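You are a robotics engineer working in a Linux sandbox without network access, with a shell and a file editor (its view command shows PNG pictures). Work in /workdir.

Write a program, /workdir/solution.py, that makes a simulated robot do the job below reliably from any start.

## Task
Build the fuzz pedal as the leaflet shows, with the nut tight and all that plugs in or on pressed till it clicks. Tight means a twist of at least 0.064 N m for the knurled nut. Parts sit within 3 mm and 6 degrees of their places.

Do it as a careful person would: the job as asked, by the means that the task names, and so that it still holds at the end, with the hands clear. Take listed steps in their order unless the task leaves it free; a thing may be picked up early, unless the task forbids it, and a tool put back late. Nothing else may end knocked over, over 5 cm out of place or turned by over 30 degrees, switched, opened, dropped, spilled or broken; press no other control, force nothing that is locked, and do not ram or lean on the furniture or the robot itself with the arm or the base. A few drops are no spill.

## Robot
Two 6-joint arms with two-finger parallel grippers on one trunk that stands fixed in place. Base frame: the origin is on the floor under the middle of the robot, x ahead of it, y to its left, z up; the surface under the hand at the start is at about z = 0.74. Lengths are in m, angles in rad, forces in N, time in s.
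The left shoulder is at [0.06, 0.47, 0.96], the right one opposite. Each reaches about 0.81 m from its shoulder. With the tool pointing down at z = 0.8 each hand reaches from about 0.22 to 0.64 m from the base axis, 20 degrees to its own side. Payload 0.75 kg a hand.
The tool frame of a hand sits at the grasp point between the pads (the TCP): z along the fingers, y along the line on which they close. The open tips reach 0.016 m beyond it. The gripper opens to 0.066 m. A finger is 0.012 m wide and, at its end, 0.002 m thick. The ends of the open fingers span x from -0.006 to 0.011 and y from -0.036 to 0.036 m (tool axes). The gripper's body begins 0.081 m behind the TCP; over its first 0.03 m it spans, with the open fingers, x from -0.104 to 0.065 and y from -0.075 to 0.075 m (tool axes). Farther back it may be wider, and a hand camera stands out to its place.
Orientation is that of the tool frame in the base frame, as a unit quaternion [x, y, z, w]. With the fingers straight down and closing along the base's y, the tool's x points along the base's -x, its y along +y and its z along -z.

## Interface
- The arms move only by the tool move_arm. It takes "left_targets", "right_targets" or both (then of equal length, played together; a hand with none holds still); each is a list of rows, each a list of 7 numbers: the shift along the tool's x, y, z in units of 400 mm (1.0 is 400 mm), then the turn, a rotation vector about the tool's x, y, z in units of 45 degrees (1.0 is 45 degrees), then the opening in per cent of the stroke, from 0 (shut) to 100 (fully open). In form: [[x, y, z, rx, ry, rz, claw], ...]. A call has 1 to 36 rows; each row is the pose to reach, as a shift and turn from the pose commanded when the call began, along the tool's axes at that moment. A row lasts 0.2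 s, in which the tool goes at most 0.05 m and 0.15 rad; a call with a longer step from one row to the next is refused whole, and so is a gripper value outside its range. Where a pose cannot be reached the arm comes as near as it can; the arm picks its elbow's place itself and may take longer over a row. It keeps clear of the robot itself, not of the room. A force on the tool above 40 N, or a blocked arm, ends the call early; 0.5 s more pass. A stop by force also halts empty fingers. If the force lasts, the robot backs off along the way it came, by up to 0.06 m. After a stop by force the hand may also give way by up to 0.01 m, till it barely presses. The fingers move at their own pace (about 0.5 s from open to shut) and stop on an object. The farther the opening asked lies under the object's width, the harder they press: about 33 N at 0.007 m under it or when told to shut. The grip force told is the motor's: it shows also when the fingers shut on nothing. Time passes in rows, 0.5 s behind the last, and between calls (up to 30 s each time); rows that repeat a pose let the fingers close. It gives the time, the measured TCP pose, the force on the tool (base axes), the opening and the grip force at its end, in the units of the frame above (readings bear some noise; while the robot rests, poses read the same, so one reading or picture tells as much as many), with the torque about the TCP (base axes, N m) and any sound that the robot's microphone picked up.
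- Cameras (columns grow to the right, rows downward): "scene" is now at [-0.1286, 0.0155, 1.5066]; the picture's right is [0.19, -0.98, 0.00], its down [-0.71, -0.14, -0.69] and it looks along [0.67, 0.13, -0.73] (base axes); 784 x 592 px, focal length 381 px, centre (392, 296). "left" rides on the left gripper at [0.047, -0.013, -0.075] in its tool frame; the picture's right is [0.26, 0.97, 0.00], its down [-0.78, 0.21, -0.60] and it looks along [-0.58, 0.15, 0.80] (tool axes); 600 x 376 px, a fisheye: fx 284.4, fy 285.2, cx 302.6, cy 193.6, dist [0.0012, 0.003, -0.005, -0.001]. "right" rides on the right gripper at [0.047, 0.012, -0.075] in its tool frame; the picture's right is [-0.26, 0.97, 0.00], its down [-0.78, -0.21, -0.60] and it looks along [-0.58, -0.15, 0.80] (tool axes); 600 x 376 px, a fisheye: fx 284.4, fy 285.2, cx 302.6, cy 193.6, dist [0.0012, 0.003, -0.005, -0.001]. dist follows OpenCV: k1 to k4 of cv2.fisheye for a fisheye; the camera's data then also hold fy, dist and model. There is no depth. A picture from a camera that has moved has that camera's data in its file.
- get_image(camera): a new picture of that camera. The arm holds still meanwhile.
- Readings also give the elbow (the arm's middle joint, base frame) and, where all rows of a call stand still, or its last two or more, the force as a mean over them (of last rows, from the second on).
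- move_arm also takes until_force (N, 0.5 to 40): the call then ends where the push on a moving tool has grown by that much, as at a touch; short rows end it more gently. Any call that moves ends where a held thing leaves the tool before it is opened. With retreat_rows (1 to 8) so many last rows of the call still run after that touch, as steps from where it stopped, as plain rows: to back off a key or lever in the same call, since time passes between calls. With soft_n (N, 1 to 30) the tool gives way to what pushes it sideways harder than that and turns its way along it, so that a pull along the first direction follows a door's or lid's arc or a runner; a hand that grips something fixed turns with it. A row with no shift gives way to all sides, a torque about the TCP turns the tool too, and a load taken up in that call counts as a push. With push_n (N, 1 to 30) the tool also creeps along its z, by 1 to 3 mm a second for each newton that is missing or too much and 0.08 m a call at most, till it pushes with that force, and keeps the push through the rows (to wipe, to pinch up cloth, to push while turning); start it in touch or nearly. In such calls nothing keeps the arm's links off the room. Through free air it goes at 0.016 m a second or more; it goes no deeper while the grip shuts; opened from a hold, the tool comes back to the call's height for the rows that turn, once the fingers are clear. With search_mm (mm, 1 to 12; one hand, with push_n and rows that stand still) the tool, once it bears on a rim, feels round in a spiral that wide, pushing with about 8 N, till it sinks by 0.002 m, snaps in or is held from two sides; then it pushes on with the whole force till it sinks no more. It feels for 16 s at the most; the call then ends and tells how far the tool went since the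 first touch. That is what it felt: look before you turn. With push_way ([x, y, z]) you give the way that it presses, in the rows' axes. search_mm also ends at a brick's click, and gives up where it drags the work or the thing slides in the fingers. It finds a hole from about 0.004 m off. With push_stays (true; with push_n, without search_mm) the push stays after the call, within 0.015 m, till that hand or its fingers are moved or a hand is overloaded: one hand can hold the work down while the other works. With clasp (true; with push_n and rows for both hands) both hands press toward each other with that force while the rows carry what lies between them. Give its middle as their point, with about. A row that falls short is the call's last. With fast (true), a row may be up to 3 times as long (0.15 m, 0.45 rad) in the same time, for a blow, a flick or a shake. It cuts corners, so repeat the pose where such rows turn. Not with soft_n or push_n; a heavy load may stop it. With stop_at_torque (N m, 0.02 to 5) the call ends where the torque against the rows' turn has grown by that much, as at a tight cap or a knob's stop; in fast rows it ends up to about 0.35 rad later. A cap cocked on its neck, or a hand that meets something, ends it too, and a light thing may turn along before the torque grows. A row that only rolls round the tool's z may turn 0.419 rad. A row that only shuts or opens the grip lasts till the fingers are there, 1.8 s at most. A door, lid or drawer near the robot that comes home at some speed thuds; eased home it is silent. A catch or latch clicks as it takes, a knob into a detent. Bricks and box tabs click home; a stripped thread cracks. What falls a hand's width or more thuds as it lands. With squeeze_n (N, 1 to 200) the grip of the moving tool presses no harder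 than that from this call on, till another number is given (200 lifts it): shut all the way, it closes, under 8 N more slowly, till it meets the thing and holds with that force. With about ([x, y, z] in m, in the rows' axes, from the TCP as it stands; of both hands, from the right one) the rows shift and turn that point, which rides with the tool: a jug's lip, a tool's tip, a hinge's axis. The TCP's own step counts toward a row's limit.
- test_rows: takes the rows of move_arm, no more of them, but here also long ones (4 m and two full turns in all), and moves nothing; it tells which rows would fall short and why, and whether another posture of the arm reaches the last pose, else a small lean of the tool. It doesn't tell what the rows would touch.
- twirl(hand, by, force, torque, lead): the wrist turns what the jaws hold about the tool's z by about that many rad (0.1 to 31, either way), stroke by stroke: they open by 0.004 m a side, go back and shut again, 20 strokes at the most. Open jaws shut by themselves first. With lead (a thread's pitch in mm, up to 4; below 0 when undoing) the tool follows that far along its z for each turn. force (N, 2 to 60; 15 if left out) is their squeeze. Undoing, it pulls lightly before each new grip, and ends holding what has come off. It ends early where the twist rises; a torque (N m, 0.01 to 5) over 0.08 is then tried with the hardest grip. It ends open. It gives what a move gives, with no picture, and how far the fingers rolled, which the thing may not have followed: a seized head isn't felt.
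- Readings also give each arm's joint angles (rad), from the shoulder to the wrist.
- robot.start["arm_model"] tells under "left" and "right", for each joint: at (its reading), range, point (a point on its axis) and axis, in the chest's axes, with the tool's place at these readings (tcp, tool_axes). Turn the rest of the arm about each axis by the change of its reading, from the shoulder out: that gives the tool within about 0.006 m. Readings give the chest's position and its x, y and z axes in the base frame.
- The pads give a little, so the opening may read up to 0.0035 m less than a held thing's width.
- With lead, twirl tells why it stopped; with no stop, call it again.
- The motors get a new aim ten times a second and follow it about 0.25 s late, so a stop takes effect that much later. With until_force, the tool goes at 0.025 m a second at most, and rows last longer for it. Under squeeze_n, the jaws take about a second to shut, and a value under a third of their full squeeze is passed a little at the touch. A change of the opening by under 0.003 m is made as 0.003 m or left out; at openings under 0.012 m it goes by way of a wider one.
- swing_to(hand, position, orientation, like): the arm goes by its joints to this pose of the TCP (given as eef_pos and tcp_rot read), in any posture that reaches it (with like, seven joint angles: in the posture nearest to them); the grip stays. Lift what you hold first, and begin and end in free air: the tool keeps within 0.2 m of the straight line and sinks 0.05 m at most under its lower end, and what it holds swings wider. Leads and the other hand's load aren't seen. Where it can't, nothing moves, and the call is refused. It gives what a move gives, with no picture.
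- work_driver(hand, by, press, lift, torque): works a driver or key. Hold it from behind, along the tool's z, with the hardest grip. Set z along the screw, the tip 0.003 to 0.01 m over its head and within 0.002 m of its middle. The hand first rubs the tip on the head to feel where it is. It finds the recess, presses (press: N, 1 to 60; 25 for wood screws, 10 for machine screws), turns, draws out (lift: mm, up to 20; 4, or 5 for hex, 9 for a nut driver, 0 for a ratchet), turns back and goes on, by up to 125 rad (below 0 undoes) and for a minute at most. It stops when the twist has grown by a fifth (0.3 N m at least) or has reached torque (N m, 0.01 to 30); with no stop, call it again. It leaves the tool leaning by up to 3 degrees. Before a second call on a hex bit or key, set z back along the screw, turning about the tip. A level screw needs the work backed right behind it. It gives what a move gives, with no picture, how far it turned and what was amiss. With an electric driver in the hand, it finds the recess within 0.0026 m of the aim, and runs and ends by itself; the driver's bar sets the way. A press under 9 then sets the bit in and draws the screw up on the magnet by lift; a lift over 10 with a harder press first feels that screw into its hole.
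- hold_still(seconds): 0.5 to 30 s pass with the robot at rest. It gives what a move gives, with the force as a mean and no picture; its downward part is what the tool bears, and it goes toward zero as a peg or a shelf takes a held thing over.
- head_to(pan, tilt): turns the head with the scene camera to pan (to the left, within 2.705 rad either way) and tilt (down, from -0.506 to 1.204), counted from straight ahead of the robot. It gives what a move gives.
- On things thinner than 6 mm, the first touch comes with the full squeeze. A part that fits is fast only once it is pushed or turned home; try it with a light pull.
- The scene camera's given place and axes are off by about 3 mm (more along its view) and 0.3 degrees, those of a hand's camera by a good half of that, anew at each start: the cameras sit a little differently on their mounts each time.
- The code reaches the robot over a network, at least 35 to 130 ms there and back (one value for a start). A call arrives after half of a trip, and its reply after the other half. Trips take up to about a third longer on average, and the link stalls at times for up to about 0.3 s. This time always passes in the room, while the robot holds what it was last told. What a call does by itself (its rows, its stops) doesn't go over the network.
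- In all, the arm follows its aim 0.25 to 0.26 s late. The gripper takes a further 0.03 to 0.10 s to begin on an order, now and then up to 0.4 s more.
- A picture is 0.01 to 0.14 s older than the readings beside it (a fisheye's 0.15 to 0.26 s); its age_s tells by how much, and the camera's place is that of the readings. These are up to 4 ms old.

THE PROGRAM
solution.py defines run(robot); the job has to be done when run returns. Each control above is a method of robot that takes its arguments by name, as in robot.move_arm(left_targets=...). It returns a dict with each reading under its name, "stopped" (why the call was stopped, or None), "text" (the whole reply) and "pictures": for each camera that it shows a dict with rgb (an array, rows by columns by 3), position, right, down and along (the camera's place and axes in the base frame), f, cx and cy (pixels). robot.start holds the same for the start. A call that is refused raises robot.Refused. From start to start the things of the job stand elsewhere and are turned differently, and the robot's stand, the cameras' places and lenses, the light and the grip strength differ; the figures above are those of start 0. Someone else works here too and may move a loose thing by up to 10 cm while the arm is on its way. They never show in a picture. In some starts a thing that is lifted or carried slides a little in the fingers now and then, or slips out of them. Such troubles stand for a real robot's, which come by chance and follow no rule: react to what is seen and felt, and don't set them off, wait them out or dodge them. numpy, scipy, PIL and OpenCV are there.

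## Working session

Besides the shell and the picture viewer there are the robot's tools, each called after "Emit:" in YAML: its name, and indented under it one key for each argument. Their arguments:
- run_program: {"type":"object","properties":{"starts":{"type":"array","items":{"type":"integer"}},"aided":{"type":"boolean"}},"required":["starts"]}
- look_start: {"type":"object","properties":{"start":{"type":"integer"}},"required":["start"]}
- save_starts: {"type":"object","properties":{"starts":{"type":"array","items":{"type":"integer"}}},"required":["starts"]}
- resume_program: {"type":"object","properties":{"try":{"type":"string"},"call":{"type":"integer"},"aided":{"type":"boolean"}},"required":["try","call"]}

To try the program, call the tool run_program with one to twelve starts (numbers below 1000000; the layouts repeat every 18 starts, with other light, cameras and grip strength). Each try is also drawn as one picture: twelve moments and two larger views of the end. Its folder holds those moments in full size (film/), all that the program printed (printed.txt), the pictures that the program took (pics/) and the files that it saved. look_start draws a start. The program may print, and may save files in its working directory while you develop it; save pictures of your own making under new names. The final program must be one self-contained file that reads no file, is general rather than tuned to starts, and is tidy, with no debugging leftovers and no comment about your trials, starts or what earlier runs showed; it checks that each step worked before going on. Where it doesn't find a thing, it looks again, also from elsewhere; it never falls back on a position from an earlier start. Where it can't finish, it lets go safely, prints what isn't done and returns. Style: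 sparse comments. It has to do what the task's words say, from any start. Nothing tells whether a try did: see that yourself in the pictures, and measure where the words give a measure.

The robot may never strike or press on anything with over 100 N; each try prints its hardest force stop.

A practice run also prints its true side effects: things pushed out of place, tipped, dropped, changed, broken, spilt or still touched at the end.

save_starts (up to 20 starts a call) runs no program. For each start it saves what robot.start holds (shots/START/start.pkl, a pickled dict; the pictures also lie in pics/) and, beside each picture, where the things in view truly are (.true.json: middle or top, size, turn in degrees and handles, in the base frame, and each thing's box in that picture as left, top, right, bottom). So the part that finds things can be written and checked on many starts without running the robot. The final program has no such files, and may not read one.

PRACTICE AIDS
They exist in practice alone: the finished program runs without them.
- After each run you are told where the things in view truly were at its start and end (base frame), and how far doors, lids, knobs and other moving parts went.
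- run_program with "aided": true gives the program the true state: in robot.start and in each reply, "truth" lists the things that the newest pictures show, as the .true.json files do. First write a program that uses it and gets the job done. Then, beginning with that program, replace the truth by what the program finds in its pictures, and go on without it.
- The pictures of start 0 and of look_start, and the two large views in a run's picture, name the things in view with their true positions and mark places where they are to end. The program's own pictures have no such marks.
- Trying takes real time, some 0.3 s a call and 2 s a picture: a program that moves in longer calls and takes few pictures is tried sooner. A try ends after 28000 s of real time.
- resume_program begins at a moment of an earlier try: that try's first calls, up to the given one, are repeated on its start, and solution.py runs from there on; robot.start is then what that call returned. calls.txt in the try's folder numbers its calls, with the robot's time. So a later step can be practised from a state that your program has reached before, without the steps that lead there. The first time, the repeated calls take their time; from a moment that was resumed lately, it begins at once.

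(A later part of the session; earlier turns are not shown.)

```bash
cd /workdir && cat src/i_moves.py
```

```text
class Move:
    """A way for an arm to take a body to a goal; grasp is the tool's pose in the body's frame."""

    def __init__(self, arm, body, grasp, hold, spare, goal):
        self.arm, self.body, self.grasp, self.spare, self.goal = arm, body, grasp, spare, goal
        self.width, self.play, self.fits = hold.width, hold.play, False
        self.held, self.regarded, self.alarms, self.returns = inv(grasp), False, 0, 0


def pad_middle(turn, depth):
    """The middle of the level line across the pads that lies depth over their lowest corner, in the tool's frame."""
    corners = FINGERS[1].prisms[0].points[[0, 1, 5, 4]] * [1, 0, 1]
    heights = corners @ turn[2] - (corners @ turn[2]).min() - depth
    return np.mean([a + (b - a) * h / (h - k) for a, b, h, k in
                    zip(corners, np.roll(corners, 1, 0), heights, np.roll(heights, 1)) if h * k < 0], 0)


def grasps(body, holds, steepest, skew=0.0):
    """Tool poses that pinch a body with a nearly level closing line, each with its hold and merit; skew takes it by the corners."""
    R, found = body.T[:3, :3], []
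    for hold in holds:
        if hold.axis is not None:
            closings = [s * rot_z(turn) @ R[:, hold.axis] for s in (-1, 1) for turn in {skew, -skew}]
            hold = copy.copy(hold)
            hold.width *= cos(skew) + sin(skew)
        elif abs(R[2, 2]) > 0.9:
            closings = [rot_z(a * DEG)[:, 0] for a in range(0, 360, 15)]
        else:
            closings = [s * unit(np.cross(UP, R[:, 2])) for s in (-1, 1)]
        for y, tilt, depth in itertools.product(closings, np.arange(-49, 50, 7) * DEG, hold.depths):
            if abs(y[2]) < 0.6 and abs(tilt) <= steepest and hold.width < STROKE - 5 * MM:
                z = unit(np.cross(y, UP) * sin(tilt) + np.cross(y, np.cross(y, UP)) * cos(tilt))
                turn = np.array([np.cross(y, z), y, z]).T
                if hold.axis is None and abs(R[2, 2]) > 0.9:
                    middle = pad_middle(turn, depth)
                else:
                    middle = FINGERTIP - UP * (depth - 5 * MM * abs(sin(tilt))) / cos(tilt)
                merit = hold.merit + 80 * (depth - hold.depths[0]) - 6 * max(abs(y[2]) - 0.3, 0)
                found.append((pose(apply(body.T, hold.centre) - turn @ middle, turn), hold, merit))
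    return found


def ease(arm, tools, margin=0.0):
    """How well an arm manages these tool poses; minus infinity where it does not."""
    higher = tools + pose([0, 0, 0.05]) - np.eye(4)
    leeway = np.minimum(arm.leeway(tools), arm.leeway(higher))
    wrists = (tools[:, :3, :3] @ WRIST_HULL.T + tools[:, :3, 3:]).transpose(0, 2, 1)
    clear = (wrists[..., 2] > floor(wrists) + 3 * MM).all(1)
    return np.where((leeway > margin) & clear, np.minimum(leeway / 0.3, 1) - 2 * (1 + tools[:, 2, 2]), -np.inf)


class Planner:
    """Chooses arms, grasps and places to set things down."""

    def __init__(self, bench, arms):
        self.bench, self.arms, self.builder, self.parts = bench, arms, None, dict(KIT)

    def taking(self, body, tool, hold):
        """The spare opening with which the hand can go down round a body, and its merit."""
        if body.distance(apply(tool, hull(hold.width + 1.2 * MM)[:2 * len(FINGER_HULL)])).min() < 0:
            return 0, -np.inf
        for spare, merit in ((12 * MM, 0), (8 * MM, -0.3), (5 * MM, -0.8)):
            spare = min(spare, STROKE - hold.width)
            clearance = min(self.bench.clearance(tool, hold.width + s, body.name) for s in (0, spare))
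            if clearance >= 1:
                return spare, merit + min(clearance, 3) / 4
        return 0, -np.inf

    def transfer(self, body, goal_sets, steepest=pi, facing=None, skew=0.0, sink=0.0):
        """The best move of a body to each set of goal poses in turn, where there is one.

        facing is a point on whose side the camera should be at the goal; sink is the room needed under the fingers there.
        """
        options = grasps(body, self.parts[body.name].holds, steepest, skew)
        if not options:
            return
        tools, taking = np.array([tool for tool, _, _ in options]), cache(lambda i: self.taking(body, *options[i][:2]))
        starts = np.array([ease(arm, tools) + [merit for _, _, merit in options] for arm in self.arms])
        if not any(taking(i)[0] for i in np.argsort(-starts.max(0)) if starts[:, i].max() > -np.inf):
            return
        for goals in goal_sets:
            pairs = []
            for arm, start in zip(self.arms, starts):
                usable = np.nonzero(start > -np.inf)[0]
                for goal in goals if len(usable) else ():
                    ends = goal @ inv(body.T) @ tools[usable]
                    merits = start[usable] + ease(arm, ends, 0.02 if facing is None else 0.07)
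                    if facing is not None:
                        merits += 0.4 * np.clip(ends[:, :2, 0] @ (facing - goal[:3, 3])[:2] / 0.02, -1, 1)
                    pairs += [(merits[k], arm, usable[k], goal, ends[k]) for k in np.nonzero(merits > -np.inf)[0]]
            best, tried = (-np.inf, None), 0
            for merit, arm, i, goal, end in sorted(pairs, key=lambda pair: -pair[0]):
                if merit + 1.5 < best[0] or tried > (40 if best[1] else 250):
                    break
                hold, (spare, bonus) = options[i][1], taking(i)
                if not spare:
                    starts[:, i] = -np.inf
                    continue
                tried += 1
                clearance = self.bench.clearance(raised(end, -sink), hold.width + LET_GO, body.name)
                merit += bonus + min(clearance, 3) / 4
                if clearance >= 1 and merit > best[0]:
                    best = merit, Move(arm, body, inv(body.T) @ tools[i], hold, spare, goal)
            if best[1]:
                yield best[1]

    def fitting(self, body):
        """The move that takes a body straight to its place on the pedal, if there is one."""
        part, pedal = self.parts[body.name], self.bench.bodies["base"]
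        if body.T[2, 2] < 0.8 or body.name not in STANDS and (body.T[2, 2] < 0.95 or body.perched):
            return None
        place = raised(pedal.T @ part.place, part.drop)
        count = part.turns or 12
        goals = [place @ pose(R=rot_z(2 * pi * k / count)) for k in range(count)]
        steepest, sink = (50 * DEG, 0) if body.name in STANDS else (15 * DEG, 2 * MM)
        for move in self.transfer(body, [goals], steepest, pedal.centre, sink=sink):
            move.fits = True
            return move

    def spots(self, body):
        """Free places on the table, first those that the builder reaches easily."""
        places = grid(np.arange(0.22, 0.6, 0.015), np.arange(-0.36, 0.36, 0.015), [TABLE])
        gaps = self.bench.free_space(places, body.name) - min(body.model.radius, 0.035 if body.model.large else 0.02)
        reach = np.linalg.norm((places - self.builder.shoulder)[:, :2], axis=1)
        merits = np.minimum(gaps, 0.03) / 0.015 - np.clip((np.abs(reach - 0.45) - 0.08) / 0.04, 0, 2)
        merits -= np.linalg.norm(places - body.centre, axis=1) / 0.15
        chosen = []
        for i in np.argsort(-merits):
            if gaps[i] > 0.004 and all(np.linalg.norm(places[i] - p) > 0.025 for p in chosen):
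                chosen.append(places[i])
        return chosen

    def setting_down(self, body, attitudes=None, good=lambda moved: True, skew=0.0):
        """Moves that set a body down on a free spot, in its present attitude or one of these, so that it is good."""
        sets = ([body.at(resting(body.model, rot_z(yaw) @ R, spot))
                 for yaw in np.arange(12) * pi / 6 for R in attitudes or [body.T[:3, :3]]] for spot in self.spots(body))
        yield from self.transfer(body, ([moved.T for moved in each if self.bench.gap_round(moved) > 0.008 and good(moved)]
                                        for each in sets), skew=skew)

    def staging(self, body):
        """A move that sets a body down where, and how, it is easier to take on."""
        def handier(arms, skew=0.0):
            for steepest in [30 * DEG] if upright else tipped - np.array([48, 41, 34]) * DEG:
                if self.can_take(body, arms, steepest):
                    break
                yield from self.setting_down(body, good=lambda moved: self.can_take(moved, arms, steepest), skew=skew)

        tipped = angle_between(body.T[:3, 2], UP)
        upright, hinge = tipped < 0.3, unit(np.cross(body.T[:3, 2], UP))
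        shorts = [0] if upright else [0, 40] if body.model.large else [0, 8, 16]
        raising = [rot(hinge * (tipped - short * DEG)) @ body.T[:3, :3] for short in shorts]
        if tipped > 2.3:
            raising = [turn(s * pi / 2) for turn in (rot_x, rot_y) for s in (1, -1)]
        ready = (move for move in itertools.islice(self.setting_down(body, raising), 30) if self.fitting(settled(body.at(move.goal))))
        return next(itertools.chain(ready, handier([self.builder]), () if upright else self.setting_down(body, raising),
                                    *(handier(self.arms, skew) for skew in SKEWS)), None)

    def aside(self, body):
        """A move that just takes a body out of the way."""
        return self.boldly(lambda: next((move for skew in SKEWS for move in self.setting_down(body, skew=skew)), None))

    def boldly(self, plan):
        """The plan that goes least far into the unknown round the parts."""
        for self.bench.daring in (0, 0.012, 0.025, 0.04, 0.06):
            move = plan()
            if move:
                return move

    def unstacking(self, name):
        """A move that takes a part other than this one off what it is perched on."""
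        return next(filter(None, (self.aside(body) for body in self.bench.others(name) if body.perched and body.name != "base")), None)

    def clearing(self, body):
        """A move that takes a close neighbour of a body away."""
        gaps = {other: other.gap_to(body.points).min() for other in self.bench.others(body.name)
                if other.name in KIT and other.name not in ("base", *STANDS)}
        return next(filter(None, (self.aside(other) for other in sorted(gaps, key=gaps.get) if gaps[other] < 0.03)), None)

    def passing(self, body, goals):
        """How closely a body passes the others when it is carried to each of these poses."""
        shifts = goals[:, None, :3, 3] - body.T[:3, 3]
        turns = wrap(heading(goals[:, :3, 0].T) - heading(body.T[:, 0]))
        corners = grid(*np.linspace(body.model.low, body.model.high, 3).T[:2], [0]) @ body.T[:3, :3].T
        swept = [body.T[:3, 3] + shifts * share + corners @ Rotation.from_euler("z", -turns[:, None] * share).as_matrix()
                 for share in (0.2, 0.4, 0.6, 0.8)]
        return np.min([other.gap_to(np.hstack(swept)).min(1) for other in self.bench.others(body.name)], 0)

    def workplace(self):
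        """Chooses the builder; gives whether the base will then be in a place that serves, and the next move, if any."""
        bodies, pedal, move = self.bench.bodies, self.bench.bodies["base"], self.unstacking("base")
        if move:
            return False, move
        thin = [bodies[name] for name in STANDS if name in bodies]
        loose = [body for body in bodies.values() if body.name in KIT and not body.model.large and body not in thin]
        fixed = {name: body for name, body in bodies.items() if body not in loose}
        poses = np.array([pedal.T] + [pose([x, y, TABLE], rot_z(yaw * DEG)) for x in np.arange(0.25, 0.52, 0.015)
                                      for y in np.arange(-0.24, 0.24, 0.015) for yaw in range(0, 360, 15)])

        def placed(points):
            return (poses[:, :3, :3] @ points.T + poses[:, :3, 3:]).transpose(0, 2, 1)

        outlines = placed(pedal.model.lattice[pedal.model.lattice[:, 2] == 0])
        with self.bench.supposing(fixed):
            gaps = self.bench.free_space(outlines, "base").min(1)
        in_way = np.zeros((len(loose), len(poses)), bool)
        for k, body in enumerate(loose):
            gap = body.gap_to(outlines).min(1)
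            in_way[k], gaps = gap < 0.008, np.where(gap < 0.008, gaps, np.minimum(gaps, gap))
        work = placed(np.array([part.place[:3, 3] for part in KIT.values()]))
        reaches = np.array([np.linalg.norm((work - arm.shoulder)[..., :2], axis=2).max(1) for arm in self.arms])
        merits = np.minimum(gaps, 0.03) / 0.015 - np.maximum(reaches - 0.54, 0) / 0.03 - np.maximum(reaches[::-1] - 0.6, 0) / 0.04
        merits -= 1.5 * in_way.sum(0) + np.maximum(0.285 - work[..., 0].min(1), 0) / 0.005
        merits -= np.clip(1 - self.passing(pedal, poses) / 0.02, 0, 1.2)
        merits[:, 0] += -np.inf if pedal.perched else 1.5
        merits[(reaches > 0.585) | (gaps < 0.006)] = -np.inf
        tried = []
        for k, i in zip(*np.unravel_index(np.argsort(-merits, axis=None), merits.shape)):
            if merits[k, i] == -np.inf or len(tried) > 60:
                break
            if any(k == j and np.abs(work[m] - work[i]).max() < 0.025 for j, m in tried):
                continue
            tried.append((k, i))
            self.builder, there = self.arms[k], {"base": pedal.at(poses[i])}
            cleared = fixed | {body.name: body for body, out in zip(loose, in_way[:, i]) if not out}
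            with self.bench.supposing(cleared | there):
                if not all(self.boldly(lambda: self.fitting(body)) for body in thin):
                    continue
            with self.bench.supposing(cleared):
                move = self.boldly(lambda: next(self.transfer(pedal, [[poses[i]]]), None)) if i else None
            if in_way[:, i].any() and (move or not i):
                self.bench.reserved = [there["base"]]
                move, self.bench.reserved = self.aside(loose[in_way[:, i].argmax()]), []
            if move or not (i or in_way[:, i].any()):
                return not in_way[:, i].any(), move
        return False, None

    def way_out(self, body):
        """The short shift that takes a body farthest into the open."""
        def openness(way):
            shifted = apply(body.T, body.model.lattice) + way
            reach = min(np.linalg.norm((body.centre + way - arm.shoulder)[:2]) for arm in self.arms)
            return self.bench.free_space(shifted, body.name).min() - 0.5 * max(reach - 0.5, 0.28 - body.centre[0] - way[0], 0)

        return max((rot_z(a * DEG)[:, 0] * 0.035 for a in range(0, 360, 20)), key=lambda way: openness(way) + openness(way / 2))

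    def viewpoint(self, place, earlier, active, height):
        """An arm and a tool pose that show a place from another side than the earlier views did."""
        best = -np.inf, None, None
        seen = [unit(view.T[:3, 3] - place) for view in earlier]
        for arm in self.arms:
            outward = unit((place - arm.shoulder) * [1, 1, 0])
            turns = [rot(np.cross(outward, UP) * lean * DEG) @ rot_z(yaw * DEG) @ DOWN
                     for lean in (-15, 0, 20, 40) for yaw in range(0, 360, 30)]
            tools = np.array([pose(place - R @ [0.015, 0, height], R) for R in turns])
            for merit, T in zip(ease(arm, tools), tools):
                side = unit(apply(T, arm.mount[:3, 3]) - place)
                merit += 2 * min([angle_between(side, other) for other in seen] + [0.6]) + 0.7 * (arm is active)
                if merit > best[0]:
                    T = raised(T, self.bench.lift_needed(apply(T, hull(STROKE)), None))
                    merit -= 20 * (T[2, 3] - place[2] - height)
                    best = max(best, (merit if arm.leeway(T) > 0 else -np.inf, arm, T), key=SCORE)
        return best[1:]

    def fingertip(self, spot):
        """The arm and the hand's turn with which shut fingertips best press on a spot."""
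        tools = np.array([pose(spot - R @ FINGERTIP, R) for R in (rot_z(a * DEG) @ DOWN for a in range(0, 360, 15))])
        rooms = np.array([min(self.bench.clearance(raised(T, 1.5 * MM), 0, None), 3) for T in tools])
        merits = np.array([ease(arm, tools) + rooms + (arm is self.builder) for arm in self.arms])
        k, i = np.unravel_index(merits.argmax(), merits.shape)
        if merits[k, i] == -np.inf:
            raise Trouble("no fingertip gets there")
        return self.arms[k], tools[i, :3, :3]

    def assemble(self, names):
        """Makes these parts pieces of the pedal."""
        pedal = self.parts["base"] = copy.copy(KIT["base"])
        prisms = list(pedal.model.prisms)
        for name in names:
            prisms += [prism.moved(KIT[name].place) for prism in KIT[name].model.prisms]
            if KIT[name].model.large:
                pedal.key, pedal.area = KIT[name].key, KIT[name].area
        pedal.model = self.bench.bodies["base"].model = Model(prisms)

    def can_take(self, body, arms, steepest):
        """Whether one of these arms can take a body easily, with its hand within an angle of the body's axis."""
        options = [o for o in grasps(body, self.parts[body.name].holds, pi) if angle_between(-o[0][:3, 2], body.T[:3, 2]) < steepest]
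        eases = np.max([ease(arm, np.array([tool for tool, _, _ in options])) for arm in arms], 0) if options else []
        return any(e > -0.3 and self.taking(body, tool, hold)[1] > 0.3 for e, (tool, hold, _) in zip(eases, options))


def settled(body):
    """A body that was let go nearly upright, once it has fallen onto its foot."""
    if body.T[2, 2] < 0.9:
        return body
    return body.at(resting(body.model, uprighting(body.T[:3, 2]) @ body.T[:3, :3], apply(body.T, body.model.centres[0])))
```

```bash
cd /workdir && sed -n 1,380p src/j_job.py
```

```text
# ---------------------------------------------------------------- the job

SURVEY = np.array([[0.72, -0.27, 2.43, -0.04, 1.09, -0.57], [0.26, 0.24, 1.74, -0.12, 1.2, -1.52],
                   [0.44, 0.58, 1.25, -0.2, 1.1, -2.63], [0.76, 0.27, 1.83, -0.13, 1.05, -1.79],
                   [0.97, 0.37, 1.74, 0.02, 0.98, -0.61], [0.9, 0.56, 1.41, -0.3, 1.11, -0.14],
                   [0.74, 0.71, 1.24, -0.06, 0.97, -0.02], [0.77, 0.7, 1.22, 0.3, 1.29, 0.74],
                   [0.59, 0.92, 0.73, -0.02, 1.43, 0.07], [0.33, 0.46, 1.46, 0.04, 1.34, 0.05],
                   [0.56, 0.39, 1.63, 0.13, 1.09, 1.56], [0.65, 0.17, 1.98, 0.02, 0.88, 2.73],
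                   [0.24, 0.38, 1.55, 0.01, 0.92, 2.8]])
PARKED = np.array([0.0, -0.2, 1.79, 0.0, 1.55, 0.0])
HOVER, NUT_STROKE = 0.04, 1.5 * pi
MISHAPS = Trouble, ValueError, LookupError, cv2.error  # A picture that shows too little can upset a fit.
DITHER = np.c_[[0, 0, 1, -1, 0, 0, 1, -1, 1, -1], [0, 0, 0, 0, 1, -1, 1, -1, -1, 1], np.zeros((10, 4))] * MM


class Job:
    def __init__(self, robot):
        readings, self.sounds = dict(robot.start), []
        self.arms = [Arm(robot, hand, readings, self.sounds) for hand in HANDS]
        self.bench, self.active, self.move, self.troubled = Bench(), None, None, False
        self.planner = Planner(self.bench, self.arms)
        self.fitted, self.sure, self.excused = [], False, 0
        self.dropped, self.misfits, self.rolls, self.baffled = set(), 0, 0, False
        self.turned, self.twists, self.tight = 0.0, [], False

    @property
    def pedal(self):
        return self.bench.bodies["base"]

    @property
    def unlatched(self):
        """How many fitted parts are not clicked in, going by the snaps and pops heard."""
        clicked = self.sounds.count("snap") - self.sounds.count("pop") + self.excused
        return sum(KIT[name].clicks for name in self.fitted) - clicked

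    @property
    def thread_left(self):
        """How far the nut should still be over its place."""
        return max(6 * MM - self.turned / (2 * pi) * 0.9 * MM, 0)

    @property
    def undone(self):
        steps = [f"fit the {name}" for name in ORDER if name not in self.fitted]
        return steps + ["tighten the nut"] * (not self.tight) + ["press all parts home"] * (self.unlatched + self.excused > 0)

    def use(self, arm):
        """Only one hand at a time is over the table."""
        if self.active not in (None, arm):
            self.bench.travel(self.active, self.active.forward(PARKED))
        self.active = arm

    def survey(self):
        for arm in self.arms:
            self.bench.travel(arm, arm.forward(PARKED))
        views = []
        for arm in self.arms:
            self.use(arm)
            own = []
            for q in SURVEY:
                self.bench.travel(arm, arm.forward(q))
                own.append(arm.look())
            arm.balance = balance_colours(own)
            arm.refresh(own[0])
            arm.mount = fit_mount(own)
            views += [arm.view(view.picture, view.read, view.gap) for view in own]
        found = find_kit(views)
        print({n: round(float(s), 2) for n, (s, b) in found.items()})  #D
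        for name in KIT:
            score, body = found.get(name, (0, None))
            if score > 0.45:
                self.bench.bodies[name] = body
            else:
                self.bench.missing[name] = body.centre if body else np.array([0.42, 0, TABLE])
        for body in self.bench.others():
            self.bench.adopt(body, views)
        self.bench.mark_out()

    def peer(self, place, earlier, height=0.085):
        """A close view of a place, or None if no hand gets there."""
        arm, T = self.planner.viewpoint(place, earlier, self.active, height)
        if arm:
            self.use(arm)
            arm.opening = STROKE
            self.bench.travel(arm, T)
            return arm.look()

    def seek(self, name, last, places=(), lenience=0.0):
        """Looks for a part where it was last known to be, then at further places; if it is found, gives the views."""
        part, scene, views, leads = self.planner.parts[name], self.bench.others(name), [], []
        queue, best = [last] * 3 + list(places), (0.3, None)
        home = self.fitted and name != "base" and Body(name, part.model, self.pedal.T @ part.place)
        while queue:
            place = queue.pop(0) * [1, 1, 0] + TABLE * UP
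            view = self.peer(place, views, max(0.085, 1.4 * part.model.radius))
            if not view:
                continue
            views.append(view)
            score, body = find_lost(views, name, part, place, scene, [best[1], home], name in STANDS and name not in self.dropped)
            if body: note("search", views[-1], [body], scene, score, np.r_[body.centre - last, 0, 0, 0]); dump(f"seek{len(NOTES) - 1}", (views, name, place, scene)); print("     up", body.T[2, :3], body.perched)  #D
            if body and part.model.large:
                score -= 4 * max(self.bench.outside(body.centre), 0)  # The floor beyond the table can pass for a large part.
            best = max(best, (score, body), key=SCORE)
            if score > 0.28 and hypot(*(body.centre - place)[:2]) > 0.04:
                if all(np.linalg.norm(body.centre - lead) > 0.03 for lead in leads):
                    leads.append(body.centre)
                    queue[:0] = [body.centre] * 2
            elif len(views) > 1 and score > max(max(0.6 - 0.05 * len(views), 0.42 - 0.015 * len(views), 0.3) - lenience, best[0] - 0.1):
                self.bench.adopt(body, views)
                body.vouched = True
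                return views
            if len(views) % 6 == 0 and best[1]:
                queue.insert(0, best[1].centre)
                best = max(0.3, best[0] - 0.1), best[1]

    def search(self, name):
        """Finds a missing part, and any of its neighbours that it has pushed."""
        last, places = self.bench.missing[name], grid(np.arange(0.24, 0.62, 0.09), np.arange(-0.36, 0.37, 0.09), [TABLE])
        views = self.seek(name, last, sorted(places[self.bench.outside(places) < 0.06], key=lambda place: np.linalg.norm(place - last)))
        views = views or self.seek(name, last, [last] * 6, lenience=0.1)
        if not views:
            raise Stuck(f"the {name} cannot be found")
        for other in self.bench.others(name):
            scene = self.bench.others(other.name)
            near = other.name in KIT and other.gap_to(np.vstack([last, self.bench.bodies[name].points])).min() < 0.02
            showing = best_views(views, other.centre, scene, 2, views) if near else []
            if showing: print("   neighbour", other.name, round(fit_lying(showing, other.at(other.T), scene, (3, 1.5)), 2))  #D
            if showing and fit_lying(showing, other.at(other.T), scene, (3, 1.5)) < 0.35:
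                self.seek(other.name, other.centre)

    def holding(self, arm):
        return abs(arm.gap - self.move.width) < 3 * MM

    def back_off(self):
        """After trouble: the hand clear of everything, and empty."""
        arm = self.active
        if arm.load and self.holding(arm) and self.move.returns < 2:
            self.move.returns += 1
            arm.line(raised(arm.tool, 0.02), learn=0)
            self.move.goal = self.move.body.T
            self.put_down(self.move)
            self.bench.lose(self.move.body)
            return
        if arm.load:
            self.bench.lose(arm.load.at(arm.tool @ arm.load.T))
            self.dropped.add(arm.load.name)
            arm.load = None
        if not arm.opening:
            arm.relax()
            arm.grip(arm.gap + LET_GO)
        with suppress(Trouble):
            arm.line(raised(arm.tool, 0.03), learn=0)

    def locate(self, body, view):
        """Corrects the pose of a body on the table from a close view."""
        part, scene = self.planner.parts[body.name], self.bench.others(body.name)
        trial, centre = body.at(body.T), body.centre
        shift = best_shift([Outline(view, trial, scene)], 14)
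        trial.shift(np.r_[view.on_level(view.project(centre) + shift, centre[2]) - centre, 0, 0, 0])
        support = fit_lying([view], trial, scene, (4, 2.5, 1.5))
        score = max(support, (support + likeness([view], trial, part.key, scene)) / 2)
        if body.name.endswith("knob") and body.T[2, 2] > 0.9:
            trial.T = trial.T @ pose(R=rot_z(pointer_angle(view, trial)))
        if body.name.endswith("jack"):
            turned = trial.at(trial.T)
            trial = turned if orient([view], turned, scene) > 0.01 else trial
        if not part.turns and abs(body.T[2, 2]) > 0.9:
            trial.T = pose(trial.T[:3, 3], body.T[:3, :3])
        note("locate", view, [trial], scene, score, offset(trial.T, body.T))  #D
        if score > 0.3:
            body.T = trial.T
        elif not body.vouched:
            self.bench.lose(body)
            raise Trouble(f"the {body.name} is not where it was")

    def inspect(self, arm, view):
        """Corrects the pose of the load in the hand; tells whether it still sits as it was gripped."""
        load, key = arm.load, self.planner.parts[arm.load.name].key
        tool, scene = view.T @ inv(arm.mount), self.bench.others(load.name)

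        def trial(start, shift, turn, reaches=(6, 4, 2.5, 1.5)):
            body = load.at(tool @ start)
            fit = Fit(scene).free(body, shift, turn, axes=tool[:3, :3]).see([view], [body]).solve(reaches)
            return max(fit.support() - 0.1, (fit.support() + likeness([view], body, key, scene)) / 2), inv(tool) @ body.T

        def strayed(T):
            before, now = (view.project(apply(tool @ P, load.model.points)) for P in (self.move.held, T))
            tipped = angle_between(T[:3, 2], self.move.held[:3, 2]) / DEG
            return max(np.linalg.norm(now - before, axis=1).mean(), 0.6 * tipped) > 6 + 2 * self.move.alarms

        score, T = trial(self.move.held, [0.8, 0.2, 1.5 if load.model.large else 0.12], [0.3, 0.4, self.move.play])
        if self.move.regarded:
            unmoved = trial(self.move.held, 0.1, 0.3, (1.5,))
            print("      unmoved", round(unmoved[0], 2), round(score, 2))  #D
            score, T = unmoved if unmoved[0] > score - 0.05 else (score, T)
        if score < 0.33 or strayed(T):
            slides = itertools.product((0, 3, -3, 6, -6), (0, 4), (0, 12, -12))
            starts = [pose(FINGERTIP + [x * MM, 0, z * MM], rot_y(turn * DEG)) @ pose(-FINGERTIP) @ self.move.held for x, z, turn in slides]
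            other, slid = max((trial(start, [2, 0.3, 1.5], [1.5, 5, 3]) for start in starts), key=SCORE)
            print("   slid?", round(score, 2), round(other, 2), offset(slid, self.move.held) * np.repeat([1e3, 1 / DEG], 3))  #D
            plain = other > score + 0.08 + 0.07 * self.move.alarms and (other > 0.4 or score < 0.2)
            if plain if strayed(slid) else other > score + 0.15 or strayed(T):
                score, T = other, slid
        firm = not strayed(T)
        note(f"inspect {firm}", view, [load.at(tool @ T)], scene, score, offset(T, self.move.held))  #D
        if load.name.endswith("knob") and (tool @ T)[2, 2] > 0.9:
            T = T @ pose(R=rot_z(pointer_angle(view, load.at(tool @ T))))
            print("      pointer", round(offset(T, self.move.held)[5] / DEG, 1))  #D
        load.T = T
        return firm

    def straddle(self, arm, T, body):
        """Brings the open fingers down to T, a second time if they miss it; tells whether nothing was in their way."""
        tips = apply(T, hull(arm.opening))[:, 2].min() - body.points[:, 2].min()
        goal = raised(T, -1.5 * MM * (-0.5 * MM < tips < 1.2 * MM))
        for first in (True, False):
            arm.line(withdrawn(goal, 0.018), learn=0.8 * first)
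            if body.name in STANDS:
                arm.descend(T, np.array([9, 5, 2]) * MM)
            arm.line(goal, learn=0)
            miss = arm.miss(T)
            print("straddle", miss * 1e3)  #D
            if miss[2] < -4 * MM or miss[2] < 2 * MM and hypot(*miss[:2]) < 2.5 * MM:
                break
            goal = nudge(goal, np.r_[miss * 0.8 * first, 0, 0, 0])
        if -4 * MM < miss[2] < -1 * MM:
            arm.line(raised(goal, 0.8 * miss[2]), learn=0)
        return arm.miss(T)[2] > -4 * MM

    def regard(self, move):
        """Looks at the load over the bare table; unless it has tipped, how it sits there becomes its seat."""
        arm, loose = move.arm, self.planner.parts[move.body.name].drop
        firm = self.inspect(arm, arm.look())
        if not firm and angle_between(arm.load.T[:3, 2], move.held[:3, 2]) > (15 if loose else 4) * DEG:
            return False
        yaw = heading(move.held[:3, :3].T @ arm.load.T[:3, 0])
        move.held = arm.load.T if loose else pose(arm.load.T[:3, 3], move.held[:3, :3] @ rot_z(yaw * (move.play > 1)))
        move.regarded = True
        return True

    def take(self, move):
        arm, body, self.move = move.arm, move.body, move
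        self.use(arm)
        arm.opening = move.width + move.spare
        self.bench.travel(arm, raised(body.T @ move.grasp, HOVER))
        self.locate(body, arm.look())
        T = body.T @ move.grasp
        turned = np.linalg.norm(offset(T, arm.tool)[3:]) > 25 * DEG
        if turned or arm.leeway(T) < -0.03 or self.bench.clearance(T, arm.opening, body.name, ground=False) < 0.3:
            raise Trouble(f"the {body.name} needs another grasp")
        if self.straddle(arm, T, body):
            arm.grip(0)
        print("take", arm.hand, body.name, "miss", arm.miss(T) * 1e3, "tilt", round(angle_between(T[:3, 2], -UP) / DEG))  #D
        print("gap", arm.gap, move.width, arm.reading("grip_force"), "miss", arm.miss(T) * 1e3)  #D
        if arm.opening or not 0.6 * move.width < arm.gap < move.width + 3 * MM:
            arm.grip(move.width + move.spare)
            self.bench.lose(body)
            raise Trouble(f"the {body.name} is not in the fingers")
        held, move.width = inv(arm.tool) @ body.T, arm.gap + 1 * MM
        held[1, 3] = inv(move.grasp)[1, 3]
        move.held = pose(held[:3, 3], inv(move.grasp)[:3, :3])
        arm.load = body.at(move.held)
        del self.bench.bodies[body.name]
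        arm.line(raised(arm.tool, 0.02))
        return self.regard(move)

    def let_go(self, move):
        """Opens as far as there is room, and farther if the fingers still bear on something."""
        arm = move.arm
        body, arm.load = arm.load.at(arm.tool @ arm.load.T), None
        room = {spare: min(self.bench.clearance(arm.tool, move.width + spare, None, False), 1) for spare in (10 * MM, 7 * MM, LET_GO)}
        arm.relax()
        arm.grip(move.width + max(room, key=lambda spare: room[spare] + 10 * spare))
        for _ in range(3):
            if arm.reading("grip_force") > 3:
                arm.grip(arm.opening + 4 * MM)
        print("let go", arm.gap, arm.reading("grip_force"))  #D
        return body

    def put_down(self, move):
        arm = move.arm
        level = arm.load.at(move.goal).points[:, 2].min()

        def landing():
            T = move.goal @ inv(arm.load.T)
            if arm.leeway(T) < -0.02 or self.bench.clearance(T, move.width, None, ground=False) < 0 or \
                    angle_between(T[:3, 2], (move.goal @ move.grasp)[:3, 2]) > 10 * DEG:
                T = move.goal @ move.grasp
            return raised(T, max(level - apply(T, arm.load.points)[:, 2].min(), TABLE - apply(T, hull(move.width))[:, 2].min()))

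        self.bench.travel(arm, raised(landing(), 0.012))
        self.inspect(arm, arm.look())
        T = landing()
        arm.line(raised(T, -1.5 * MM), stride=0.006, learn=0)
        print("put", arm.miss(T) * 1e3, arm.reading("ft_force"), "tilt", round(angle_between(T[:3, 2], -UP) / DEG))  #D
        body = settled(self.let_go(move))
        body.T = raised(body.T, level - body.points[:, 2].min())
        self.bench.bodies[body.name] = body
        righted = angle_between(move.body.T[2, :3], move.goal[2, :3]) > 0.3 and KIT[body.name].rests[0] is UPRIGHT
        if move.body.perched or righted:
            self.bench.lose(body)
        arm.line(withdrawn(arm.tool, 0.02))

    def sight(self, arm, views):
        """Corrects the pedal's pose from close views."""
        for view in views if arm.load else ():
            view.others = [arm.load.at(view.T @ inv(arm.mount) @ arm.load.T)]
        fit, T = fit_pedal(views, self.pedal, self.bench.others("base"))
        note("sight", views[-1], [self.pedal.at(T)], self.bench.others("base"), fit.least_support(), offset(T, self.pedal.T))  #D
        if fit.support() < 0.2 or fit.least_support() < 0.25 and not self.pedal.vouched:
            self.bench.lose(self.pedal)
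            raise Trouble("the pedal is not where it was")
        self.pedal.T = T

    def sight_aside(self, arm, T):
        """Sights the pedal from beside a tool pose at which the load hides it: from both sides, if both are over the table."""
        asides = [nudge(T, np.r_[self.pedal.T[:3, 0] * side * 0.07, 0, 0, 0]) for side in (1, -1)]
        overhangs = [self.bench.outside(apply(P, arm.load.centre)) if arm.leeway(P) > 0 else np.inf for P in asides]
        views = []
        for aside, overhang in zip(asides, overhangs):
            if overhang <= max(min(overhangs), 0.01) < np.inf:
                self.bench.travel(arm, aside)
                views.append(arm.look())
        self.sight(arm, views)

    def aim(self, arm, place):
        """The tool pose that brings the load to its place, by a new picture."""
        view = arm.look()
        if not self.inspect(arm, view):
            raise Slid(f"the {arm.load.name} has slid in the fingers")
        if not arm.load.model.large:
            self.sight(arm, [view])
        print("      load on pedal", offset(inv(self.pedal.T) @ arm.tool @ arm.load.T, place) * np.repeat([1e3, 1 / DEG], 3))  #D
        T = self.pedal.T @ place @ inv(arm.load.T)
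        if arm.leeway(T) < -0.03 or np.abs(arm.joints(T) - arm.read).max() > 1.2:
            raise Trouble(f"the {arm.load.name} cannot be brought to its place as it is held")
        return T

    def enter(self, arm, place, entry):
        """Lowers the load into its place from just above; gives the tool's goal, and whether it got past the rim."""
        def above():
            return raised(self.pedal.T @ place @ inv(arm.load.T), 0.065 if arm.load.name == "cover" else entry + 0.016)

        if arm.load.model.large:
            self.sight_aside(arm, above())
        self.bench.travel(arm, above())
        for _ in range(3):
            arm.line(raised(self.aim(arm, place), entry + 0.009), 0.005)
            T = self.aim(arm, place)
            if arm.descend(T, entry + np.array([6.5, 4, 2]) * MM) < 1.4 * MM:
                break
            print("AGAIN", -arm.miss(T) * 1e3)  #D
            arm.line(raised(T, entry + 0.014))
        print("ABOVE", -arm.miss(T) * 1e3)  #D
        for height in np.linspace(entry, -1 * MM, int(entry / (4.5 * MM)) + 2)[1:]:
            arm.line(raised(T, height), 0.002, learn=0)
            print("ENTER", round(height * 1e3, 1), -arm.miss(T) * 1e3, arm.reading("ft_force"))  #D
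            if -arm.miss(T)[2] > max(height + 3 * MM, 5.5 * MM):
                return T, False
        return T, True

    def peck(self, arm, T):
        """Lowers a ring that hangs on a shoulder anew from just over it, till it slips past; tells whether it has."""
        for dither in DITHER:
            height = -arm.miss(T)[2]
            if not 3 * MM < height < 8.5 * MM:
                break
            arm.line(raised(nudge(T, 0.5 * dither), height + 2 * MM), 0.002, learn=0)
            arm.line(nudge(T, 0.5 * dither), 0.002, learn=0)
            print("PECK", -arm.miss(T) * 1e3)  #D
        return -arm.miss(T)[2] < 3 * MM

    def wiggle(self, arm, T, entry):
        """Eases a load that bears on the rim of its place into it; tells whether it went in."""
        def sunk():
            return -arm.miss(T)[2] < max(min(start, entry) - 2 * MM, 3 * MM)

        start = -arm.miss(T)[2]
        if start > entry + 3 * MM:
```

```bash
cd /workdir && sed -n 381,700p src/j_job.py
```

```text
            return False
        arm.press(2)
        if not sunk():
            arm.feel()
        print("FEEL", round(start * 1e3, 1), -arm.miss(T) * 1e3)  #D
        return sunk() and np.linalg.norm(arm.miss(T)[:2]) < 4 * MM

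    def seat(self, arm, T, part, patient):
        """Presses the load home; tells whether it may be let go. If patient, it has to have clicked for that."""
        snaps, heights = self.sounds.count("snap"), [-arm.miss(T)[2]]
        presses = (8, 1.0), (14, part.entry + 0.5 * MM), (20, 3.5 * MM), (26, 3.5 * MM)
        for force, highest in presses[:3] if part.holds[0].axis is None else presses:
            if not -3 * MM < heights[-1] < highest or (self.unlatched < 0 if part.clicks else heights[-1] < 1.5 * MM):
                break
            arm.press(force)
            heights.append(-arm.miss(T)[2])
            print("PRESS", force, -arm.miss(T) * 1e3, arm.reading("ft_force"))  #D
        arm.press(3)
        if not part.clicks:
            return heights[-1] < 3 * MM
        inside, slid = min(heights[:2]) < min(part.entry - 1.4 * MM, 4 * MM), heights[-1] < -3 * MM
        return self.unlatched < 0 or slid or inside and (self.sounds.count("snap") > snaps or not patient)

    def install(self, move):
        arm, name = move.arm, move.body.name
        part, place = KIT[name], inv(self.pedal.T) @ move.goal
        self.excused += min(self.unlatched, 0)
        for attempt, dither in enumerate(DITHER[:5] if part.clicks else DITHER):
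            T, entered = self.enter(arm, nudge(place, dither), part.entry)
            if part.drop:
                entered = self.peck(arm, T)
            elif not entered and part.clicks and attempt % 2:
                entered = self.wiggle(arm, T, part.entry)
            if entered and (part.drop or self.seat(arm, T, part, self.misfits < (8 if self.may_be_rolled(name) else 2))):
                break
            arm.line(raised(T, -arm.miss(T)[2] + 2 * MM), 0.005, learn=0)
            arm.line(raised(T, part.entry + 0.014), 0.005, learn=0)
            self.misfits += entered
            if entered or self.unlatched > 0:
                raise Trouble(f"the {name} does not go home")
        else:
            raise Trouble(f"the {name} does not go in")
        self.fitted.append(name)
        self.sure = self.unlatched <= 0
        body = self.let_go(move)
        if name.endswith("knob"):
            self.point(move, body)
        arm.line(raised(arm.tool, 0.03), learn=0)
        arm.grip(move.width + 0.025)

    def point(self, move, knob):
        """Turns a knob that the open fingers are still round till its line points as on the leaflet."""
        arm, opening = move.arm, move.arm.opening
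        for _ in range(3):
            view = arm.look()
            Fit(self.bench.others()).free(knob, 1.5, [1, 1, 0.1]).see([view], [knob]).solve((5, 3, 1.5))
            error = wrap(heading(knob.T[:, 0]) + pointer_angle(view, knob) - heading(self.pedal.T[:, 0]))
            note("point", view, [knob], self.bench.others(), 0, np.r_[0, 0, 0, 0, 0, error])  #D
            if abs(error) < 2.5 * DEG:
                break
            arm.grip(0)
            arm.roll(np.clip(error, -0.5, 0.5), apply(inv(arm.tool), knob.centre))
            arm.relax()
            arm.grip(opening)

    def check(self, view, name, lift):
        """Looks at a part that should sit by lift over its place; gives how far over it it does, or None if it is not there."""
        part = KIT[name]
        body = Body(name, part.model, raised(self.pedal.T @ part.place, lift))
        if name != "cover":
            view.others = [body]
            self.sight(view.arm, [view])
            view.others, body.T = [], raised(self.pedal.T @ part.place, lift)
        scene = self.bench.others()
        fit = Fit(scene).free(body, [0.5, 0.5, 2], [1, 1, 2]).see([view], [body]).solve((5, 3, 1.5))
        off = offset(body.T, self.pedal.T @ part.place)
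        note("check", view, [body], scene, fit.support(), off)  #D
        return off[2] if fit.support() > 0.2 else None

    def verify(self, name):
        """Settles whether a part that does not click sits in its place, by a look from here or else from other sides."""
        view, views = self.active.look(), []
        while view and self.check(view, name, self.thread_left * (name == "nut")) is None:
            views.append(view)
            view = len(views) < 3 and self.peer(apply(self.pedal.T, KIT[name].place[:3, 3]), views)
        self.sure = bool(view)
        return True

    def push(self, name):
        """Presses on a fitted part with shut fingertips, if it can be got at."""
        spot = KIT["blue pot" if name == "board" else name].place[:3, 3] * [1, 1, 0]
        depth, prism = self.pedal.model.cast(spot + 0.1 * UP, -UP[None])
        if self.pedal.model.prisms[prism[0]].colour == "orange":
            return True
        spot = spot + (0.1 - depth[0]) * UP
        arm, turn = self.planner.fingertip(apply(self.pedal.T, spot))
        self.use(arm)
        arm.opening = 0.03
        self.bench.travel(arm, pose(apply(self.pedal.T, spot) + 0.025 * UP - turn @ FINGERTIP, turn))
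        self.sight(arm, [arm.look()])
        T, arm.opening = pose(apply(self.pedal.T, spot) - turn @ FINGERTIP, turn), 0.0
        for _ in range(3):
            arm.line(raised(T, 0.012))
            if arm.descend(T, np.array([8, 5, 2, -1]) * MM) < 1.8 * MM:
                break
        for force in (8, 14, 20, 24):
            if self.unlatched > 0 and -arm.miss(T)[2] > -4 * MM:
                arm.press(force)
                print("PUSH", name, force, -arm.miss(T) * 1e3, arm.reading("ft_force"))  #D
        arm.press(3)
        arm.line(raised(arm.tool, 0.025), learn=0)
        return True

    def mend(self, names):
        """Presses these parts in turn till all fitted parts are clicked in; tells whether they are."""
        for name in names:
            if self.unlatched > 0 and KIT[name].clicks:
                self.persist(f"pressing the {name}", lambda: self.push(name), 4)
        return self.unlatched <= 0

    def twist(self, arm, pivot):
        """Turns the gripped nut by one stroke, in ever smaller steps as the twist rises, till it is tight."""
        angle, rises = 0.0, [0.0]
        while angle < NUT_STROKE - 0.05 and not self.tight:
            step = 1 if rises[-1] > 0.075 else 3 if rises[-1] > 0.045 else 7 if self.turned > 10 * pi else 70
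            step = min(step * DEG, NUT_STROKE - angle)
            twist = arm.roll(step, pivot)
            angle, self.turned = angle + step, self.turned + step
            rises.append(twist - np.median(self.twists[:24] + [twist]))
            self.twists.append(twist)
            self.tight = any(len(rises) > n and np.mean(rises[-n:]) > least and min(rises[-n:]) > 0.04
                             for n, least in ((4, 0.095), (14, 0.075)))
        print("   twists", np.array(self.twists[-len(rises) + 1:]), arm.gap)  #D

    def screw(self):
        """Takes the nut and turns it on; tells whether it is tight, or else found to be off its thread."""
        def grasp(height):
            tip = apply(self.pedal.T, KIT["nut"].place[:3, 3]) + height * UP
            q = arm.joints(pose(tip + FINGERTIP[2] * UP, DOWN))
            turn = arm.forward(np.r_[q[:5], -arm.side * NUT_STROKE / 2])[:3, :3]
            return pose(tip - turn @ FINGERTIP, turn)

        arm = self.planner.builder
        self.use(arm)
        arm.opening = 0.031
        self.bench.travel(arm, grasp(0.032))
        height = self.check(arm.look(), "nut", self.thread_left) or self.thread_left
        T = grasp(np.clip(height, 0, 6 * MM) + 2.5 * MM)
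        arm.line(raised(T, 0.017))
        arm.descend(T, np.array([12, 8, 5, 2, 0]) * MM)
        arm.grip(0)
        print("NUT", round(self.turned / 2 / pi, 2), round(height * 1e3, 1), "gap", arm.gap, -arm.miss(T) * 1e3)  #D
        gripped, pivot = abs(arm.gap - 0.0195) < 2.5 * MM, apply(inv(arm.tool) @ T, FINGERTIP) * [1, 0, 1]
        if gripped:
            arm.press(7)
            self.twist(arm, pivot)
        arm.relax()
        arm.grip(0.031)
        arm.line(raised(arm.tool, 0.025), learn=0)
        if not gripped:
            self.verify("nut")
        return self.tight or not self.sure

    def recover(self):
        if self.troubled:
            self.back_off()
            self.troubled = False
        while self.bench.missing:
            self.search(next(iter(self.bench.missing)))

    def persist(self, what, step, tries=12):
        """Repeats a step till it says that it is done, and recovers from trouble in between."""
        for _ in range(tries):
            try:
                self.recover()
                if step():
                    return
            except MISHAPS as trouble:
                print(f"Trouble with {what}: {trouble}")
                if not isinstance(trouble, Trouble): import traceback; print("CRASH", traceback.format_exc()); say("CRASH", trouble)  #D
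                self.troubled = True
        raise Stuck(f"{what} keeps failing")

    def dislodge(self, body):
        """A part that no hand can take is looked at again; the next time it is drawn into the open with shut fingertips."""
        self.bench.lose(body)
        self.baffled = not self.baffled
        print("BAFFLED", body.name, self.baffled)  #D
        if not self.baffled:
            spot, way = body.top_over(apply(body.T, body.model.centres[0])), self.planner.way_out(body)
            arm, turn = self.planner.fingertip(spot)
            self.use(arm)
            T, arm.opening = pose(spot - turn @ FINGERTIP, turn), 0.0
            self.bench.travel(arm, raised(T, 0.012))
            arm.descend(T, np.array([8, 5, 2, -1]) * MM)
            arm.line(nudge(T, np.r_[way - 3 * MM * UP, 0, 0, 0]), 0.006, learn=0)
            print("DRAG", way * 1e3, -arm.miss(T) * 1e3, arm.reading("ft_force"))  #D
            arm.relax()
            arm.line(raised(arm.tool, 0.025), learn=0)
            self.dropped.add(body.name)

    def arrange(self):
        """Makes one move toward a good place for the base; tells whether it is there."""
        there, move = self.planner.workplace()
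        if move:
            self.take(move)
            self.put_down(move)
        elif not there:
            self.dislodge(self.pedal)
        return there

    def may_be_rolled(self, name):
        """A jack looks the same on its four long sides, but clicks in on only one."""
        return name.endswith("jack") and name in self.dropped

    def fit(self, name):
        """Makes one move toward fitting a part; tells whether that has fitted it."""
        self.secure(name)
        body, planner = self.bench.bodies[name], self.planner
        if self.may_be_rolled(name) and self.rolls < self.misfits:
            body.T, self.rolls = rolled(body, 90), self.misfits
        move = planner.unstacking(name) or planner.boldly(lambda: planner.fitting(body) or planner.staging(body)) or planner.clearing(body)
        if not move:
            self.dislodge(body)
            return False
        arm, firm = move.arm, self.take(move)
        if not move.fits:
            self.put_down(move)
            return False
        for _ in range(4):
            room = self.bench.clearance(move.goal @ inv(arm.load.T), move.width, None, ground=False)
            if not firm or room < -1 and not KIT[name].drop:
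                break
            with suppress(Slid):
                self.install(move)
                return True
            print("SLID")  #D
            self.bench.travel(arm, raised(body.T @ inv(move.held), 0.02))
            firm = self.regard(move)
            move.alarms += 1
        raise Trouble(f"the {name} sits badly in the fingers")

    def disown(self, name):
        """Counts a part that does not sit right as loose again."""
        self.fitted.remove(name)
        self.planner.assemble(self.fitted)
        body = self.bench.bodies[name] = Body(name, KIT[name].model, self.pedal.T @ KIT[name].place)
        if name == "nut":
            self.turned, self.twists = 0.0, []
        if name.endswith("jack"):
            body.T = body.T @ pose(R=rot_z(pi))
        if not KIT[name].clicks:
            self.bench.lose(body)

    def secure(self, name):
        """If a fitted part was heard to come loose, presses those round this one's place till it clicks again."""
        nearest = sorted(reversed(self.fitted), key=lambda other: np.linalg.norm((KIT[other].place - KIT[name].place)[:2, 3]))
        nearest = [other for other in nearest if KIT[other].clicks]
        if not self.mend(nearest[:1] * 2 + nearest[1:] + nearest[:2]):
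            print(f"A part near the {name} came loose and was not heard to click in again.")
            self.excused += self.unlatched

    def add(self, name):
        """Fits a part, anew if it does not sit right, and sees to it that all is still clicked in."""
        self.misfits, self.rolls, self.pedal.vouched = 0, 0, False
        for chances in (2, 1, 0):
            self.persist(f"fitting the {name}", lambda: name in self.fitted or self.fit(name), 36)
            if not KIT[name].clicks:
                self.persist(f"checking the {name}", lambda: self.verify(name))
            if name == "nut" and self.sure:
                checkpoint(self, "nut on")  #D
                self.persist("tightening the nut", self.screw, 14)
            self.planner.assemble(self.fitted)
            if self.sure or KIT[name].clicks and self.mend([name] * 2):
                break
            if not chances:
                raise Stuck(f"the {name} does not sit right")
            print("DISOWN", name)  #D
            self.disown(name)
        self.secure(name)

    def build(self):
        if not self.bench.bodies:  #D<
            self.survey()  #D>
            checkpoint(self, "survey")  #D
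        if not self.fitted:  #D<
            self.persist("placing the base", self.arrange)  #D>
            checkpoint(self, "arranged")  #D
        for name in ORDER:
            if name in self.fitted and (name != "nut" or self.tight): continue  #D
            print("=====", name)  #D
            self.add(name)
            checkpoint(self, name)  #D
            if name == LAST: break  #D

    def leave(self):
        """Sets down what is still held, where it came from or else right below, and parks the hand."""
        arm = self.active
        if arm and (arm.load or self.troubled):
            with suppress(*MISHAPS):
                self.back_off()
        if arm and arm.load:
            with suppress(Trouble):
                arm.line(raised(arm.tool, self.bench.lift_needed(apply(raised(arm.tool, -1), arm.load.points), None) - 1.015), learn=0)
            with suppress(Trouble):
                self.let_go(self.move)
        for _ in range(3):
            with suppress(Trouble):
                self.use(None)


def run(robot):
    job = Job(robot)
    try:
        job.build()
    except Exception as problem:
        print(f"Not done: {problem}. Still to do: {', '.join(job.undone)}.")
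        import traceback; say("Not done", problem); print("CRASH" * (not isinstance(problem, Stuck)), traceback.format_exc())  #D
    job.leave()
    finish(job)  #D
```

```bash
cd /workdir && sed -n 108,130p runs/068_start142/log.txt | cut -c1-260; echo ......; sed -n 142,162p runs/068_start143/log.txt | cut -c1-260
```

```text
let go 0.0199 0.1
== checkpoint 179 transistor 1 t=333.5 real=473
===== transistor 2
  note 28 locate transistor 2 score 0.65 d [ 0.14 -0.31 -0.08] [-0.25  0.02  1.5 ]
straddle [ 0.62  0.72 -0.76]
take left transistor 2 miss [-1.17  0.75 -0.9 ] tilt 21
gap 0.0089 0.01 26.6 miss [-1.17  0.75 -0.9 ]
  note 29 inspect True transistor 2 score 0.49 d [1.48 0.01 0.02] [ 0.01 -0.01 -0.2 ]
      unmoved 0.57 0.58
  note 30 inspect True transistor 2 score 0.57 d [-0.06  0.07 -0.04] [-0.05  0.07  0.09]
put [-0.67 -0.41 -0.34] [-1.1  2.9  6.7] tilt 21
let go 0.0199 0.2
  note 31 locate transistor 2 score 0.69 d [ 0.63  0.87 -0.12] [-0.29 -0.13 -0.97]
straddle [-0.86  0.51 -0.65]
   [200 move_arm] stops so far: 1, the hardest at 40 N | stopped in row 1 (right hand): the force on the tool passed its limit at 40 N (the readings are from after the stop); the commanded pose is now the measured one
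   [201 move_arm] stops so far: 1, the hardest at 40 N
take right transistor 2 miss [ 1.37 -0.43 -0.99] tilt 42
gap 0.0089 0.01 26.8 miss [ 1.37 -0.43 -0.99]
   [202 move_arm] stops so far: 1, the hardest at 40 N
  note 32 inspect True transistor 2 score 0.69 d [-1.43  0.05 -0.01] [-0.02  0.22 -0.28]
   [204 move_arm] stops so far: 1, the hardest at 40 N
   [205 swing_to] stops so far: 1, the hardest at 40 N
   [206 move_arm] stops so far: 1, the hardest at 40 N
......
      load on pedal [ 3.04 -1.67 17.63 -0.26 -0.48 -0.07]
ABOVE [-0.   -0.65  8.9 ]
ENTER 2.5 [ 0.55 -0.09  2.75] [-2.5  3.4  2. ]
ENTER -1.0 [ 0.52 -1.2   2.43] [-3.8  3.6  2.8]
PRESS 8 [ 0.44 -1.08  2.1 ] [ 3.  -3.5 12.3]
   [213 move_arm] heard: snap
PRESS 14 [ 0.57 -0.57  0.79] [-3.2  1.  16. ]
let go 0.062 0.0
== checkpoint 218 board t=389.9 real=565
===== transistor 1
  note 38 locate transistor 1 score 0.60 d [-0.56  1.7  -0.06] [-0.25 -0.07  0.46]
straddle [-2.69 -0.17 -2.45]
straddle [ 0.94 -0.78 -2.64]
   [227 move_arm] stops so far: 1, the hardest at 40 N | stopped in row 1 (right hand): the force on the tool passed its limit at 40 N (the readings are from after the stop); the commanded pose is now the measured one
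   [228 move_arm] stops so far: 1, the hardest at 40 N
take right transistor 1 miss [ 2.56 -1.8  -2.47] tilt 28
gap 0.0088 0.01 31.3 miss [ 2.56 -1.8  -2.47]
   [229 move_arm] stops so far: 1, the hardest at 40 N
  note 39 inspect True transistor 1 score 0.52 d [ 2.32 -0.16  0.01] [ 0.03  0.1  -0.48]
   [231 move_arm] stops so far: 1, the hardest at 40 N
   [232 swing_to] stops so far: 1, the hardest at 40 N
```

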